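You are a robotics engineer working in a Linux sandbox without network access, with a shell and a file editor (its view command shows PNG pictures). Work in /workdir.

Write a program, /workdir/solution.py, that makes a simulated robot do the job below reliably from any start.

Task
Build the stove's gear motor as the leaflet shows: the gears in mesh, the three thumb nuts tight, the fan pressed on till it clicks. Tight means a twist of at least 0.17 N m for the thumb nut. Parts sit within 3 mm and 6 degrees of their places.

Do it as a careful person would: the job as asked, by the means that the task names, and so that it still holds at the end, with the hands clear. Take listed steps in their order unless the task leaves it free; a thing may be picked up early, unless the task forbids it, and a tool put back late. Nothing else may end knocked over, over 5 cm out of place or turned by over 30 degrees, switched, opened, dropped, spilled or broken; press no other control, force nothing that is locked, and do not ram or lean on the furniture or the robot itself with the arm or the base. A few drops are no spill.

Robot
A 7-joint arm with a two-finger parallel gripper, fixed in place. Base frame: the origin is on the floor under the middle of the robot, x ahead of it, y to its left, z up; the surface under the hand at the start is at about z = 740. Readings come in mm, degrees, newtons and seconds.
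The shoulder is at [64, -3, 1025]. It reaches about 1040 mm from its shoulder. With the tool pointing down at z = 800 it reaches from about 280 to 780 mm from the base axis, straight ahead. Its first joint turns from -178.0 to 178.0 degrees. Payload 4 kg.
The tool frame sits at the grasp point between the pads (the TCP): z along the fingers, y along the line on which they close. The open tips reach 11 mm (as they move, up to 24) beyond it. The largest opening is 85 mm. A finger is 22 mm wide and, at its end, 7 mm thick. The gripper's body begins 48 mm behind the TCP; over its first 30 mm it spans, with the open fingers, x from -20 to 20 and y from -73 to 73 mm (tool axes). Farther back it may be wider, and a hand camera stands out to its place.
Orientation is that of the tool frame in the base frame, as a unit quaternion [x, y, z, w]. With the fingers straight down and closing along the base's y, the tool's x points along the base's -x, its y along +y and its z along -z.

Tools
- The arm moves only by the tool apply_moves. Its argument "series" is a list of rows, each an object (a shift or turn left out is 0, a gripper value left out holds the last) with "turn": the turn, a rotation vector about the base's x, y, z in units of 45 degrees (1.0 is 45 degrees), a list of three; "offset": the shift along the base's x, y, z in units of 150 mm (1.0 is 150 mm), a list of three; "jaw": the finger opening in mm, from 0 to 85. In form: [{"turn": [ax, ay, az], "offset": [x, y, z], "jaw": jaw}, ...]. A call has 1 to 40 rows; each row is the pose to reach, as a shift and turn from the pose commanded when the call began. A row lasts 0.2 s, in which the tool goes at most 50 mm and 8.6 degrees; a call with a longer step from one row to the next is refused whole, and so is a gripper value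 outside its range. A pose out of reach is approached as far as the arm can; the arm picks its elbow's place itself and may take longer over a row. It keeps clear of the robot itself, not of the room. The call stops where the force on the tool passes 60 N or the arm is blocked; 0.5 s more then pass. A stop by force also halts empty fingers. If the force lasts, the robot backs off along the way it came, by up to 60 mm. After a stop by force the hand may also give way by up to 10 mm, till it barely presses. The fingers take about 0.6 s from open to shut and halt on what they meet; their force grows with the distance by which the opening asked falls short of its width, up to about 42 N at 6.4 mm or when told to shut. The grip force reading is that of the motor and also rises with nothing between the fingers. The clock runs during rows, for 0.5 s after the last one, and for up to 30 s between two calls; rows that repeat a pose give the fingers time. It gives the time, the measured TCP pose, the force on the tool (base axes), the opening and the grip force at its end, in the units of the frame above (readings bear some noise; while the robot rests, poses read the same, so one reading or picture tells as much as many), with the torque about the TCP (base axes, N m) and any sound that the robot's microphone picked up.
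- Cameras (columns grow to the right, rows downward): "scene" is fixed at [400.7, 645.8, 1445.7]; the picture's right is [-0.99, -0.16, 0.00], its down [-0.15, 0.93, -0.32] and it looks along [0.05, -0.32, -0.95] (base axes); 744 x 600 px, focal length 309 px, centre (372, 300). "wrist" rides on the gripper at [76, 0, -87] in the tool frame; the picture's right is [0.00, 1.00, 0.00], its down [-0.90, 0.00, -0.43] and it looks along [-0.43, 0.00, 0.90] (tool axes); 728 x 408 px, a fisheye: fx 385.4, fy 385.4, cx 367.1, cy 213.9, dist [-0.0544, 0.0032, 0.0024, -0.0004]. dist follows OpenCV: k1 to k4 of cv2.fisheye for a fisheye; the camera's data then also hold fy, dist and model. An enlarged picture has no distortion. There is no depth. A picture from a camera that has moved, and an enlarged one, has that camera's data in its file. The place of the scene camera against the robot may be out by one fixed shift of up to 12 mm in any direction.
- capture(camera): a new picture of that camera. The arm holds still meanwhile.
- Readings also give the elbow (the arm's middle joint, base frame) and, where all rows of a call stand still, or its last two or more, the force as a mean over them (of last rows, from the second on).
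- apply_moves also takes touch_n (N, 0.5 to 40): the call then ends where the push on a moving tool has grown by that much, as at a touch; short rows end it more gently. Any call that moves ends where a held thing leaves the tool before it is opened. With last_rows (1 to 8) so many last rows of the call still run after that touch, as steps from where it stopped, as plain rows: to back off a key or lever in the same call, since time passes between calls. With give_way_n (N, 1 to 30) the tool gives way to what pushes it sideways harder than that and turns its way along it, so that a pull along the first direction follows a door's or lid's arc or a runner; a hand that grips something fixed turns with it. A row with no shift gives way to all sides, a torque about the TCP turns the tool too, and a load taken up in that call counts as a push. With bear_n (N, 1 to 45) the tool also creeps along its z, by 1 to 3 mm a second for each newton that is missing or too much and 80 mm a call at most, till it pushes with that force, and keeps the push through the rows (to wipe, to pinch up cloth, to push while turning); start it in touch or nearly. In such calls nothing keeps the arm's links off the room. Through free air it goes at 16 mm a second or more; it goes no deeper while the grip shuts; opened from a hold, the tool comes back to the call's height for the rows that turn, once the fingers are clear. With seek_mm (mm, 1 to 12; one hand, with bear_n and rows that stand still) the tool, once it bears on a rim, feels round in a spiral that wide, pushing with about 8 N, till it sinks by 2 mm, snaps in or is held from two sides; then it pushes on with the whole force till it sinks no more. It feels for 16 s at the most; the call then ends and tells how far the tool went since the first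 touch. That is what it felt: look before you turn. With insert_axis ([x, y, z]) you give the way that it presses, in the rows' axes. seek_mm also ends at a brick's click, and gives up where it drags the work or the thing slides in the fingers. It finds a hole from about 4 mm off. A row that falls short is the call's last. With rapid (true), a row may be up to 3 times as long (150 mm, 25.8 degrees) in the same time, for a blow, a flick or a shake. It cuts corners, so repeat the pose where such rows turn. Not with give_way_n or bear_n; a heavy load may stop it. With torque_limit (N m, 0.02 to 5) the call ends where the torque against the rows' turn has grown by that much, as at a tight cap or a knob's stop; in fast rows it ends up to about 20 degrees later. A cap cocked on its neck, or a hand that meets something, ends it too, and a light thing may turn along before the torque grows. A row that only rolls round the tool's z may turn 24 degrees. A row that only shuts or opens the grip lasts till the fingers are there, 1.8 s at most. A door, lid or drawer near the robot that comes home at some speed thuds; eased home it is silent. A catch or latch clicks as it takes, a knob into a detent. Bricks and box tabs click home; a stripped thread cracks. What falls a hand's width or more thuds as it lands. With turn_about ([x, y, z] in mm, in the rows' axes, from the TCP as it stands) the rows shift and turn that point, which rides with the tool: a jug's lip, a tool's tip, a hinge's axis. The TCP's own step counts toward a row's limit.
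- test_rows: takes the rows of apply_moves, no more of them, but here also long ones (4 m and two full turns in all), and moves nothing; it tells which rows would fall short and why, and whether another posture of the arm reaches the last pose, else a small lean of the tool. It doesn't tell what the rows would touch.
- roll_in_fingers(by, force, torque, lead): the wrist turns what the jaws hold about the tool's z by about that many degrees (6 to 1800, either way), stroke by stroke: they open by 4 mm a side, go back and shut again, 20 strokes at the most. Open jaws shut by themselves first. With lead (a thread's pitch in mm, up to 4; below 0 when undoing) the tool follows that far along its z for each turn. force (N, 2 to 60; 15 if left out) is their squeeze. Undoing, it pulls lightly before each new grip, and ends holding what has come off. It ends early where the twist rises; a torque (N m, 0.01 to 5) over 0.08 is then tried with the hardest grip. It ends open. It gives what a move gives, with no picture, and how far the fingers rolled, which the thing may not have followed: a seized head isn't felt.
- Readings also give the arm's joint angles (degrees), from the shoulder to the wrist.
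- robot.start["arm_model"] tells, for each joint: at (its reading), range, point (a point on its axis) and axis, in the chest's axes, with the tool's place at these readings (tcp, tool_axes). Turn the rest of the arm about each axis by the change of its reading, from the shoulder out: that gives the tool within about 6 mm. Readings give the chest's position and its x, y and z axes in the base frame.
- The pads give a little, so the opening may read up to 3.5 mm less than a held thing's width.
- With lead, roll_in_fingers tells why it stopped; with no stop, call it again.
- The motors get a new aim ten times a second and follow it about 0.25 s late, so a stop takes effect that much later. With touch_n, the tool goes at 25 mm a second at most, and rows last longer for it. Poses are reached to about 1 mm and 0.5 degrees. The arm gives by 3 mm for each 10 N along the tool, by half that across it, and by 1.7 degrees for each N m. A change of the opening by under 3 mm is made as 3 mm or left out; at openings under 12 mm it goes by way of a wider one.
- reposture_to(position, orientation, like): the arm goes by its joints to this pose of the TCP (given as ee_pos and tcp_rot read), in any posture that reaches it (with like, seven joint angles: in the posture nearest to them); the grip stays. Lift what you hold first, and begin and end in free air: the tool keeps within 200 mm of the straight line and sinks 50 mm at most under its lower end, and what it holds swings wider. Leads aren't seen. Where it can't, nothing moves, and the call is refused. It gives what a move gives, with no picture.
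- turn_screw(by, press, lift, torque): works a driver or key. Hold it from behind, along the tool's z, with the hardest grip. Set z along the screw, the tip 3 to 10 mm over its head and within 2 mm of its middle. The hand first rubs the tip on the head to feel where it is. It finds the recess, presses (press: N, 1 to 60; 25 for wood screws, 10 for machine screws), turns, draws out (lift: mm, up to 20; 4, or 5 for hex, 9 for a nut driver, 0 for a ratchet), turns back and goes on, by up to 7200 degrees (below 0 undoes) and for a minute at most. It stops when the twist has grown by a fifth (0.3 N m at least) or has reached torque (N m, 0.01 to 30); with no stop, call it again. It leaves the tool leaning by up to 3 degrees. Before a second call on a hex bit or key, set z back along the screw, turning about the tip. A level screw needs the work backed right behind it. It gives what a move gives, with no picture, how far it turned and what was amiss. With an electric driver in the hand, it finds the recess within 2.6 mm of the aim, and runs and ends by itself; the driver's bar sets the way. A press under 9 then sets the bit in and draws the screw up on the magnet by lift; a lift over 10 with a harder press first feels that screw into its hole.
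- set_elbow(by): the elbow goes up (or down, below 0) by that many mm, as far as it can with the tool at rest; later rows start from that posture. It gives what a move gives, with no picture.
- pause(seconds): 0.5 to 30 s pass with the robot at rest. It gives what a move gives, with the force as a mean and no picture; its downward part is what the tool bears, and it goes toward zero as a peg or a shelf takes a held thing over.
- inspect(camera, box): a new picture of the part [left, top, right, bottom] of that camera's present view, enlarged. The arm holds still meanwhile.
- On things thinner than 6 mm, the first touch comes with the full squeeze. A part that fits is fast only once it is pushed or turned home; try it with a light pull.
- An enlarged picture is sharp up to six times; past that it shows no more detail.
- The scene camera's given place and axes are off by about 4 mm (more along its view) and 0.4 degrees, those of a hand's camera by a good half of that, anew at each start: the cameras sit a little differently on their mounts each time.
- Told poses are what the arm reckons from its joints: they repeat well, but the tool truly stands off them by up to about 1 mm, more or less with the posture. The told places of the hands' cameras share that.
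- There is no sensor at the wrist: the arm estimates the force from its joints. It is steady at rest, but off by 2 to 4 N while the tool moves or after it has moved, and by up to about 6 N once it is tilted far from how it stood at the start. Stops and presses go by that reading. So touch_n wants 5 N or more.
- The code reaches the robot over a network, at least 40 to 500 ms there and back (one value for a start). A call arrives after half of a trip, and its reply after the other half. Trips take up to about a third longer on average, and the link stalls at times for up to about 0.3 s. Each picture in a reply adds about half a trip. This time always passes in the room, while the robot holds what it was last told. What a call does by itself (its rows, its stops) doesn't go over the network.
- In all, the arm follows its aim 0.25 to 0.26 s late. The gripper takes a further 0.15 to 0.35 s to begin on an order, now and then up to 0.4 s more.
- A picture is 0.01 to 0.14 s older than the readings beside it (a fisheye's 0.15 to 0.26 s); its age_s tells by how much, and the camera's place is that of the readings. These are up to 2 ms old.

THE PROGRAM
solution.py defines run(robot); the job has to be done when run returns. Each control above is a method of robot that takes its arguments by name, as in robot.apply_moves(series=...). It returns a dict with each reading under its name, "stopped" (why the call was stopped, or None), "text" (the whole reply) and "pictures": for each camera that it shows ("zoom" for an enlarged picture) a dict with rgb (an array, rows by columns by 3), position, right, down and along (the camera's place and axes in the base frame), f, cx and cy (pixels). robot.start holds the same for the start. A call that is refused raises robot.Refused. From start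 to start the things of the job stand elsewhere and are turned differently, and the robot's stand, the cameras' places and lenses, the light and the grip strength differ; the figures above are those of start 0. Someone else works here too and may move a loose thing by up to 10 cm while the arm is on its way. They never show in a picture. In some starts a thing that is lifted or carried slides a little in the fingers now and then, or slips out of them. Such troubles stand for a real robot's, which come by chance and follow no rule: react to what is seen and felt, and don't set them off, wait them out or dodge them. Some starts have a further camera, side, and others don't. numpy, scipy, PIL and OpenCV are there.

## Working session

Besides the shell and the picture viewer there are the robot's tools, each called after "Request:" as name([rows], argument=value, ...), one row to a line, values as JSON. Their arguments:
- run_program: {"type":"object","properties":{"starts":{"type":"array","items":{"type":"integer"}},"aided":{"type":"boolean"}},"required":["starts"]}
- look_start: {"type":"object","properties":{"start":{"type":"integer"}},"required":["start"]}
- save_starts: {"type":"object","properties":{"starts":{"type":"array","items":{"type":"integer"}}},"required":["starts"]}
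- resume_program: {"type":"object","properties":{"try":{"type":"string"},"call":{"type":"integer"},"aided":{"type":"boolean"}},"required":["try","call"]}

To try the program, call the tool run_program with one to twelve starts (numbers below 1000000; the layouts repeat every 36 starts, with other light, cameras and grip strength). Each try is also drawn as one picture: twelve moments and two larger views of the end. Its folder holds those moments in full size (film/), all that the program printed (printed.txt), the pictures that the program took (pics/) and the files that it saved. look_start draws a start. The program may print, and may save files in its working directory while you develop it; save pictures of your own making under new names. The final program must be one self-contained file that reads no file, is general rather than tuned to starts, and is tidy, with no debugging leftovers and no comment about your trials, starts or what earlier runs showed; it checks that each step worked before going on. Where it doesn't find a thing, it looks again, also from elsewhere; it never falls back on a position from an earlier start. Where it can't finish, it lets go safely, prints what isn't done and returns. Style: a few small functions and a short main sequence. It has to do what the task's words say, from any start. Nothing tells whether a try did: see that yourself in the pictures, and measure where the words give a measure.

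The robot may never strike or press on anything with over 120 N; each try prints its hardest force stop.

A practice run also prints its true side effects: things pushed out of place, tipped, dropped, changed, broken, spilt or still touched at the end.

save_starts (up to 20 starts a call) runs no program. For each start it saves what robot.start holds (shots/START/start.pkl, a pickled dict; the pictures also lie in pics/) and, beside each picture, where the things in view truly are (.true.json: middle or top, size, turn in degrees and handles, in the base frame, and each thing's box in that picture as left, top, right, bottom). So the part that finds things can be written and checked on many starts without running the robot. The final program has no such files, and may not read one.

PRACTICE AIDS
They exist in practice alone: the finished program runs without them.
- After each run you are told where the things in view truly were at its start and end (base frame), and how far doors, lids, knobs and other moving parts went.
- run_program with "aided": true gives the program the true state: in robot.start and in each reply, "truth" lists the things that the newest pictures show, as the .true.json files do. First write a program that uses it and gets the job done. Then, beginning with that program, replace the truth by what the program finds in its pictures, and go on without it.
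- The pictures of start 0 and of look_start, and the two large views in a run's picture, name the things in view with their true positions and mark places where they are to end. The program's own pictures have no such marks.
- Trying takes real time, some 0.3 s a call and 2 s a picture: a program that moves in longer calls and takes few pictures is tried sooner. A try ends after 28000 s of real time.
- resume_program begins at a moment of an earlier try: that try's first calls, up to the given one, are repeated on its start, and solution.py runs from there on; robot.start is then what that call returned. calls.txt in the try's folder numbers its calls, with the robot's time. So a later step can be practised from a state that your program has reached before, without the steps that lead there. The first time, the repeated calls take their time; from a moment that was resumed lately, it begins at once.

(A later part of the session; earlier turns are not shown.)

Request:
run_program(starts=[406,411,419,425,428,433])

```text
start 406: the program ran to its end; ended at 1938 s after 607 calls; force stops 0; side effects: none; picture: runs/045_start406/film.png
truly, at the start (base frame, mm): flanged bush middle [146.0, 494.0, 747.0], turned 102.0 degrees; output gear middle [387.0, 281.0, 781.0], turned -65.0 degrees; brass gear middle [470.0, 495.0, 770.0], turned 62.0 degrees; nylon gear middle [483.0, 209.0, 753.0], turned -4.0 degrees; spacer sleeve middle [178.0, 438.0, 765.0], turned 63.0 degrees; spacer sleeve middle [409.0, 176.0, 765.0], turned 126.0 degrees; spacer sleeve middle [326.0, 493.0, 777.0], turned 45.0 degrees; motor rotor middle [233.0, 337.0, 780.0], turned 118.0 degrees; top plate middle [857.0, 161.0, 775.0], turned -54.0 degrees; motor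 coil middle [617.0, 116.0, 758.0], turned -104.0 degrees; bearing bridge middle [834.0, -122.0, 750.0], turned -90.0 degrees; thumb nut middle [640.0, -63.0, 747.0], turned 161.0 degrees; thumb nut middle [826.0, 48.0, 759.0], turned -177.0 degrees; thumb nut middle [708.0, 131.0, 759.0], turned -131.0 degrees; cooling fan middle [921.0, -24.0, 757.0], turned -174.0 degrees
truly, at the end (base frame, mm): output gear middle [542.0, 321.0, 807.0], turned -75.0 degrees; brass gear middle [567.0, 295.0, 796.0], turned 13.0 degrees; nylon gear middle [593.0, 270.0, 801.0], turned 19.0 degrees; spacer sleeve middle [586.0, 216.0, 789.0], turned 3.0 degrees; spacer sleeve middle [510.0, 353.0, 789.0], turned 95.0 degrees; spacer sleeve middle [648.0, 278.0, 789.0], turned 16.0 degrees; motor rotor middle [617.0, 247.0, 835.0], turned 103.0 degrees; top plate middle [568.0, 295.0, 826.0], turned -45.0 degrees; motor coil middle [627.0, 236.0, 839.0], turned -45.0 degrees; bearing bridge middle [616.0, 247.0, 842.0], turned 135.0 degrees; thumb nut middle [510.0, 352.0, 830.0], turned -147.0 degrees; thumb nut middle [647.0, 278.0, 865.0], turned -148.0 degrees; thumb nut middle [585.0, 215.0, 865.0], turned -145.0 degrees; cooling fan middle [617.0, 247.0, 876.0], turned -29.0 degrees; parts board middle [817.0, 94.0, 752.0], turned -54.0 degrees; gear motor leaflet middle [674.0, 556.0, 873.0], turned -44.0 degrees
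The gear motor is built.

start 411: the program ran to its end; ended at 1890 s after 562 calls; force stops 0; side effects: none; picture: runs/045_start411/film.png
truly, at the start (base frame, mm): flanged bush middle [619.0, 268.0, 759.0], turned 105.0 degrees; output gear middle [401.0, 239.0, 781.0], turned -58.0 degrees; brass gear middle [331.0, 22.0, 758.0], turned -133.0 degrees; nylon gear middle [607.0, -118.0, 753.0], turned 172.0 degrees; spacer sleeve middle [402.0, -25.0, 765.0], turned -62.0 degrees; spacer sleeve middle [363.0, 309.0, 765.0], turned 135.0 degrees; spacer sleeve middle [561.0, 156.0, 777.0], turned -150.0 degrees; motor rotor middle [382.0, -117.0, 780.0], turned -47.0 degrees; top plate middle [609.0, -439.0, 775.0], turned -88.0 degrees; motor coil middle [355.0, -210.0, 754.0], turned 16.0 degrees; bearing bridge middle [568.0, -642.0, 766.0], turned 150.0 degrees; thumb nut middle [283.0, -263.0, 747.0], turned 115.0 degrees; thumb nut middle [464.0, -630.0, 752.0], turned -1.0 degrees; thumb nut middle [608.0, -277.0, 747.0], turned 3.0 degrees; cooling fan middle [304.0, -339.0, 750.0], turned -53.0 degrees; parts board middle [538.0, -473.0, 752.0], turned -88.0 degrees
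truly, at the end (base frame, mm): output gear middle [511.0, -106.0, 807.0], turned -103.0 degrees; brass gear middle [510.0, -143.0, 796.0], turned -180.0 degrees; nylon gear middle [510.0, -178.0, 801.0], turned -180.0 degrees; spacer sleeve middle [510.0, -62.0, 789.0], turned -107.0 degrees; spacer sleeve middle [466.0, -212.0, 789.0], turned 70.0 degrees; motor rotor middle [510.0, -212.0, 835.0], turned -32.0 degrees; top plate middle [511.0, -143.0, 826.0], turned -90.0 degrees; motor coil middle [510.0, -227.0, 839.0], turned -90.0 degrees; bearing bridge middle [510.0, -212.0, 842.0], turned -90.0 degrees; thumb nut middle [554.0, -212.0, 865.0], turned 161.0 degrees; thumb nut middle [510.0, -62.0, 830.0], turned -143.0 degrees; thumb nut middle [466.0, -212.0, 865.0], turned 39.0 degrees; cooling fan middle [510.0, -212.0, 876.0], turned -29.0 degrees; gear motor leaflet middle [805.0, -84.0, 873.0], turned -104.0 degrees; parts board middle [538.0, -473.0, 752.0], turned -88.0 degrees
a part slipped from the fingers; looking again
a part slipped from the fingers; looking again
The gear motor is built.

start 419: the program ran to its end; ended at 1731 s after 536 calls; force stops 0; side effects: none; picture: runs/045_start419/film.png
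truly, at the start (base frame, mm): flanged bush middle [502.0, 583.0, 747.0], turned -137.0 degrees; output gear middle [233.0, 500.0, 792.0], turned 161.0 degrees; brass gear middle [317.0, 395.0, 770.0], turned 22.0 degrees; nylon gear middle [462.0, 270.0, 753.0], turned 89.0 degrees; spacer sleeve middle [364.0, 311.0, 765.0], turned 134.0 degrees; spacer sleeve middle [370.0, 236.0, 765.0], turned -15.0 degrees; spacer sleeve middle [561.0, 553.0, 765.0], turned 45.0 degrees; motor rotor middle [559.0, 239.0, 780.0], turned 139.0 degrees; top plate middle [911.0, 177.0, 775.0], turned -55.0 degrees; motor coil middle [499.0, 164.0, 754.0], turned 68.0 degrees; bearing bridge middle [938.0, -32.0, 759.0], turned 133.0 degrees; thumb nut middle [741.0, -106.0, 747.0], turned 85.0 degrees; thumb nut middle [590.0, 129.0, 747.0], turned 166.0 degrees; thumb nut middle [644.0, 189.0, 747.0], turned 86.0 degrees; cooling fan middle [682.0, 74.0, 750.0], turned 164.0 degrees; peg board middle [320.0, 514.0, 761.0], turned -34.0 degrees
truly, at the end (base frame, mm): output gear middle [577.0, 357.0, 807.0], turned 117.0 degrees; brass gear middle [602.0, 331.0, 796.0], turned -57.0 degrees; nylon gear middle [628.0, 306.0, 801.0], turned 86.0 degrees; spacer sleeve middle [620.0, 250.0, 789.0], turned -15.0 degrees; spacer sleeve middle [546.0, 388.0, 789.0], turned 0.0 degrees; motor rotor middle [651.0, 282.0, 835.0], turned 155.0 degrees; top plate middle [603.0, 331.0, 826.0], turned -45.0 degrees; motor coil middle [661.0, 271.0, 839.0], turned -46.0 degrees; bearing bridge middle [652.0, 282.0, 842.0], turned 135.0 degrees; thumb nut middle [546.0, 388.0, 830.0], turned 151.0 degrees; thumb nut middle [683.0, 313.0, 865.0], turned -178.0 degrees; thumb nut middle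 [621.0, 251.0, 865.0], turned -167.0 degrees; cooling fan middle [651.0, 282.0, 876.0], turned -179.0 degrees; parts board middle [870.0, 111.0, 752.0], turned -55.0 degrees; gear motor leaflet middle [848.0, 569.0, 873.0], turned -44.0 degrees
The gear motor is built.

start 425: the program ran to its end; ended at 1737 s after 558 calls; force stops 0; side effects: none; picture: runs/045_start425/film.png
truly, at the start (base frame, mm): flanged bush middle [311.0, 565.0, 747.0], turned 57.0 degrees; output gear middle [276.0, 716.0, 759.0], turned -135.0 degrees; brass gear middle [252.0, 369.0, 758.0], turned -129.0 degrees; nylon gear middle [575.0, 445.0, 753.0], turned 94.0 degrees; spacer sleeve middle [296.0, 436.0, 765.0], turned 4.0 degrees; spacer sleeve middle [230.0, 423.0, 748.0], turned 28.0 degrees; spacer sleeve middle [186.0, 494.0, 777.0], turned -60.0 degrees; motor rotor middle [352.0, 679.0, 780.0], turned 35.0 degrees; top plate middle [693.0, 228.0, 775.0], turned -47.0 degrees; motor coil middle [447.0, 190.0, 754.0], turned -131.0 degrees; bearing bridge middle [322.0, 274.0, 759.0], turned -125.0 degrees; thumb nut middle [783.0, 106.0, 759.0], turned -134.0 degrees; thumb nut middle [731.0, 42.0, 759.0], turned 79.0 degrees; thumb nut middle [768.0, 7.0, 747.0], turned 10.0 degrees; cooling fan middle [588.0, -17.0, 750.0], turned -177.0 degrees; parts board middle [662.0, 156.0, 752.0], turned -47.0 degrees
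truly, at the end (base frame, mm): output gear middle [436.0, 427.0, 807.0], turned 10.0 degrees; brass gear middle [461.0, 402.0, 796.0], turned 154.0 degrees; nylon gear middle [487.0, 376.0, 801.0], turned 106.0 degrees; spacer sleeve middle [404.0, 459.0, 789.0], turned 35.0 degrees; spacer sleeve middle [479.0, 321.0, 789.0], turned -23.0 degrees; spacer sleeve middle [541.0, 384.0, 789.0], turned -89.0 degrees; motor rotor middle [511.0, 353.0, 835.0], turned 20.0 degrees; top plate middle [462.0, 402.0, 826.0], turned -45.0 degrees; motor coil middle [521.0, 342.0, 839.0], turned -46.0 degrees; bearing bridge middle [510.0, 353.0, 842.0], turned -45.0 degrees; thumb nut middle [479.0, 321.0, 865.0], turned -118.0 degrees; thumb nut middle [541.0, 384.0, 865.0], turned 124.0 degrees; thumb nut middle [404.0, 458.0, 830.0], turned 77.0 degrees; cooling fan middle [511.0, 353.0, 876.0], turned -134.0 degrees; parts board middle [662.0, 156.0, 752.0], turned -47.0 degrees; gear motor leaflet middle [624.0, 652.0, 873.0], turned -39.0 degrees
The gear motor is built.

start 428: the program ran to its end; ended at 1640 s after 538 calls; force stops 0; side effects: none; picture: runs/045_start428/film.png
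truly, at the start (base frame, mm): flanged bush middle [529.0, -121.0, 752.0], turned 48.0 degrees; output gear middle [598.0, -442.0, 781.0], turned -108.0 degrees; brass gear middle [724.0, -261.0, 759.0], turned 62.0 degrees; nylon gear middle [634.0, -360.0, 754.0], turned -31.0 degrees; spacer sleeve middle [500.0, -353.0, 777.0], turned 97.0 degrees; spacer sleeve middle [524.0, -391.0, 777.0], turned 106.0 degrees; spacer sleeve middle [731.0, -168.0, 765.0], turned -60.0 degrees; motor rotor middle [553.0, -246.0, 792.0], turned 75.0 degrees; top plate middle [264.0, -708.0, 775.0], turned -139.0 degrees; motor coil middle [130.0, -803.0, 765.0], turned -117.0 degrees; bearing bridge middle [211.0, -591.0, 771.0], turned -125.0 degrees; thumb nut middle [2.0, -749.0, 747.0], turned -152.0 degrees; thumb nut middle [62.0, -515.0, 747.0], turned -44.0 degrees; thumb nut middle [-62.0, -694.0, 747.0], turned 117.0 degrees; cooling fan middle [197.0, -452.0, 750.0], turned -120.0 degrees
truly, at the end (base frame, mm): output gear middle [427.0, -436.0, 807.0], turned -108.0 degrees; brass gear middle [402.0, -461.0, 796.0], turned 107.0 degrees; nylon gear middle [376.0, -487.0, 801.0], turned -46.0 degrees; motor rotor middle [353.0, -511.0, 835.0], turned 70.0 degrees; top plate middle [402.0, -462.0, 826.0], turned -135.0 degrees; motor coil middle [343.0, -522.0, 839.0], turned -135.0 degrees; bearing bridge middle [353.0, -511.0, 842.0], turned -135.0 degrees; thumb nut middle [383.0, -541.0, 865.0], turned -104.0 degrees; thumb nut middle [321.0, -479.0, 865.0], turned -1.0 degrees; thumb nut middle [458.0, -404.0, 830.0], turned -177.0 degrees; cooling fan middle [353.0, -511.0, 876.0], turned -105.0 degrees; parts board middle [193.0, -675.0, 752.0],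 turned -139.0 degrees; gear motor leaflet middle [646.0, -677.0, 873.0], turned -132.0 degrees; peg board middle [564.0, -253.0, 761.0], turned -134.0 degrees
The gear motor is built.

start 433: the program ran to its end; ended at 1901 s after 632 calls; force stops 0; side effects: none; picture: runs/045_start433/film.png
truly, at the start (base frame, mm): flanged bush middle [592.0, 316.0, 747.0], turned -40.0 degrees; output gear middle [496.0, -43.0, 781.0], turned 15.0 degrees; brass gear middle [647.0, 95.0, 770.0], turned 174.0 degrees; nylon gear middle [758.0, -175.0, 753.0], turned 92.0 degrees; spacer sleeve middle [490.0, 170.0, 765.0], turned -11.0 degrees; spacer sleeve middle [794.0, 26.0, 765.0], turned -27.0 degrees; spacer sleeve middle [577.0, -66.0, 765.0], turned 154.0 degrees; motor rotor middle [564.0, -215.0, 780.0], turned -142.0 degrees; top plate middle [760.0, -439.0, 775.0], turned -83.0 degrees; motor coil middle [605.0, -456.0, 767.0], turned -59.0 degrees; bearing bridge middle [735.0, -623.0, 766.0], turned -162.0 degrees; thumb nut middle [622.0, -553.0, 759.0], turned 110.0 degrees; thumb nut middle [472.0, -307.0, 747.0], turned -95.0 degrees; thumb nut middle [473.0, -428.0, 747.0], turned -146.0 degrees; cooling fan middle [608.0, -636.0, 760.0], turned -28.0 degrees
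truly, at the end (base frame, mm): output gear middle [660.0, -106.0, 807.0], turned 4.0 degrees; brass gear middle [660.0, -142.0, 796.0], turned 110.0 degrees; nylon gear middle [660.0, -178.0, 801.0], turned 94.0 degrees; spacer sleeve middle [616.0, -212.0, 789.0], turned -40.0 degrees; motor rotor middle [661.0, -212.0, 835.0], turned -101.0 degrees; top plate middle [660.0, -143.0, 826.0], turned -90.0 degrees; motor coil middle [660.0, -227.0, 839.0], turned -90.0 degrees; bearing bridge middle [660.0, -212.0, 842.0], turned -90.0 degrees; thumb nut middle [660.0, -62.0, 830.0], turned 144.0 degrees; thumb nut middle [616.0, -212.0, 865.0], turned -79.0 degrees; thumb nut middle [704.0, -212.0, 865.0], turned -116.0 degrees; cooling fan middle [661.0, -212.0, 876.0], turned 90.0 degrees; parts board middle [692.0, -478.0, 752.0], turned -83.0 degrees; gear motor leaflet middle [992.0, -77.0, 873.0], turned -94.0 degrees; peg board middle [630.0, 145.0, 761.0], turned -90.0 degrees
The gear motor is built.
```

View /workdir/runs/044_start431/film.png

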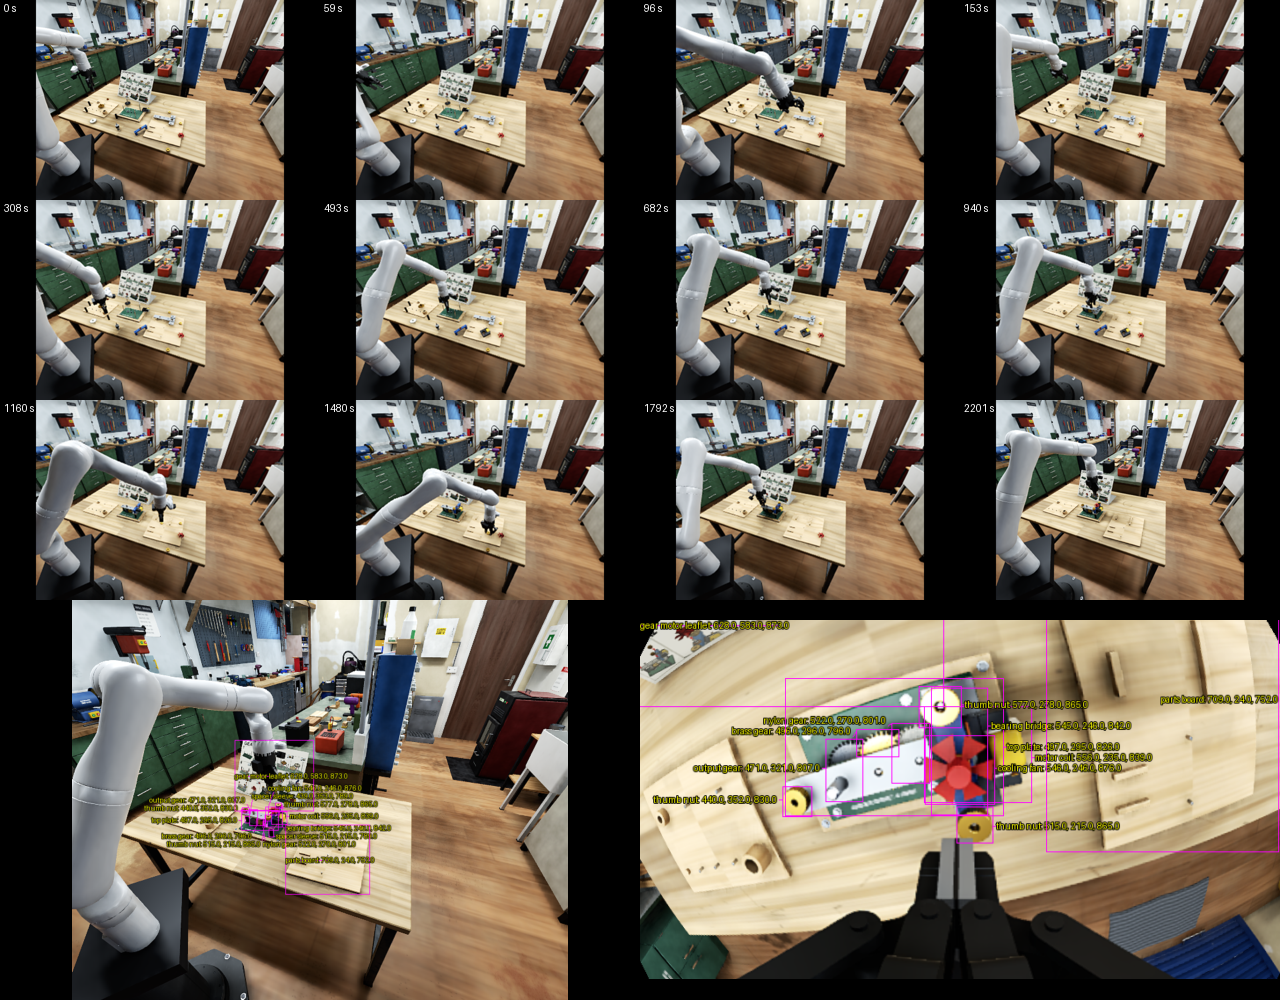

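View /workdir/runs/045_start428/film.png

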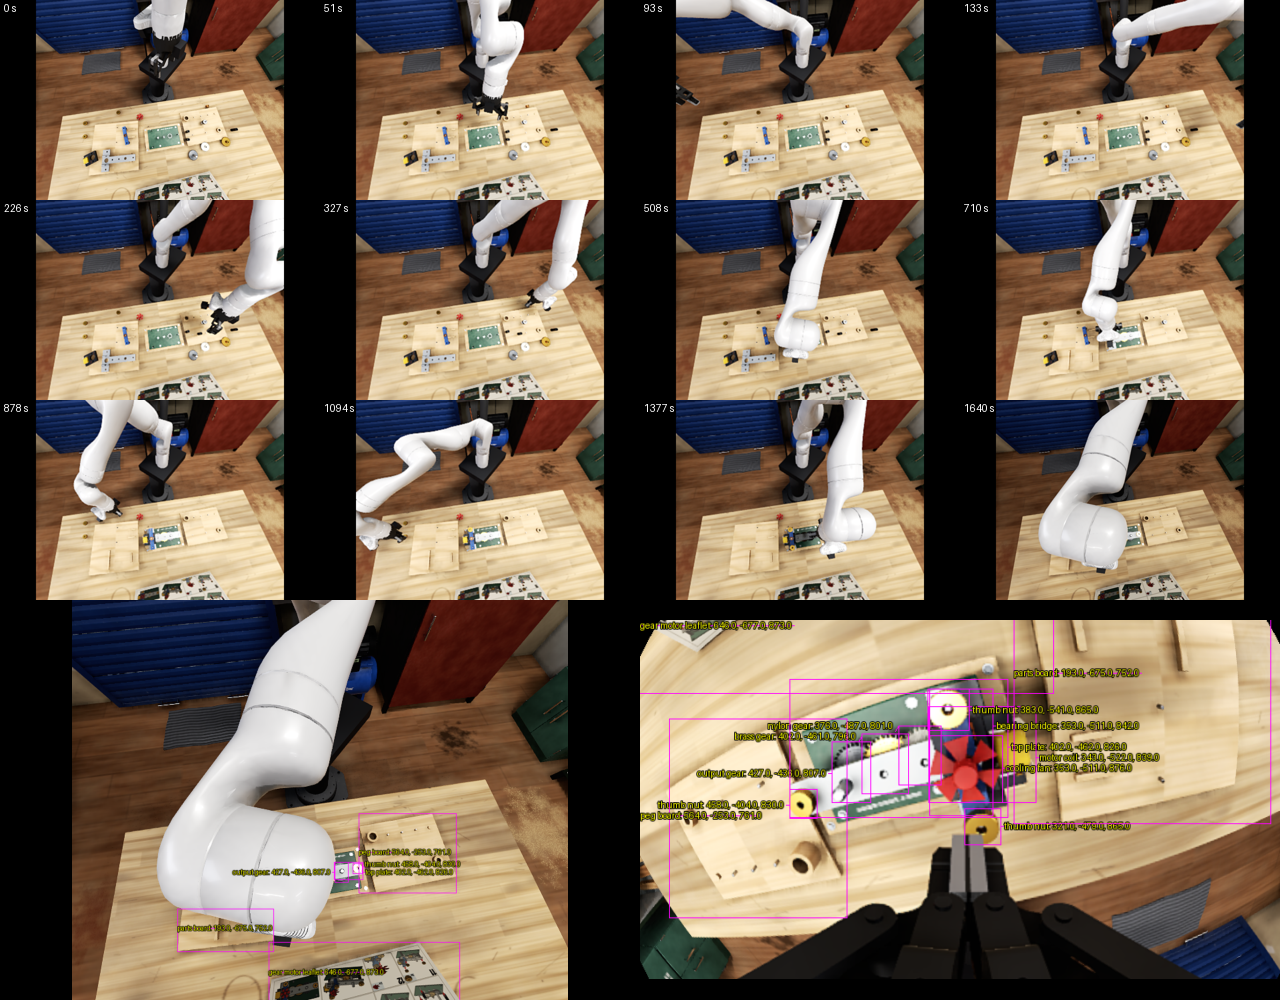

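```bash
cd /workdir; cmp solution.py dev/final_v5.py && echo same; for d in runs/044_* runs/045_*; do cmp -s $d/solution.py solution.py && echo "$d same: $(grep -c slipped $d/printed.txt) slips"; done; grep -n '#' solution.py | grep -v -- '-----'; ls runs/044_start431/pics | tail -8
```

```text
same
runs/044_start400 same: 0 slips
runs/044_start403 same: 2 slips
runs/044_start415 same: 1 slips
runs/044_start417 same: 0 slips
runs/044_start424 same: 0 slips
runs/044_start431 same: 0 slips
runs/045_start406 same: 0 slips
runs/045_start411 same: 2 slips
runs/045_start419 same: 0 slips
runs/045_start425 same: 0 slips
runs/045_start428 same: 0 slips
runs/045_start433 same: 0 slips
329:# Where the pads may take each kind: the point between them, the azimuths of the hand, the width, how far the tips pass it.
565:SURE = 0.58  # the share of a part's edges that the pictures bear out where there is no doubt of it
566:PINE = np.array([216, 189, 143])  # the wood's colour in neutral light
718:            # Any dark straight edge looks somewhat like a lying sleeve.
933:SPARE = 8  # how much wider than a part the fingers open
1483:         # The nuts on the bridge come first: they hold the motor's parts down while the third is tightened.
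750_zoom.json
750_zoom.png
754_zoom.json
754_zoom.png
762_zoom.json
762_zoom.png
782_zoom.json
782_zoom.png
```

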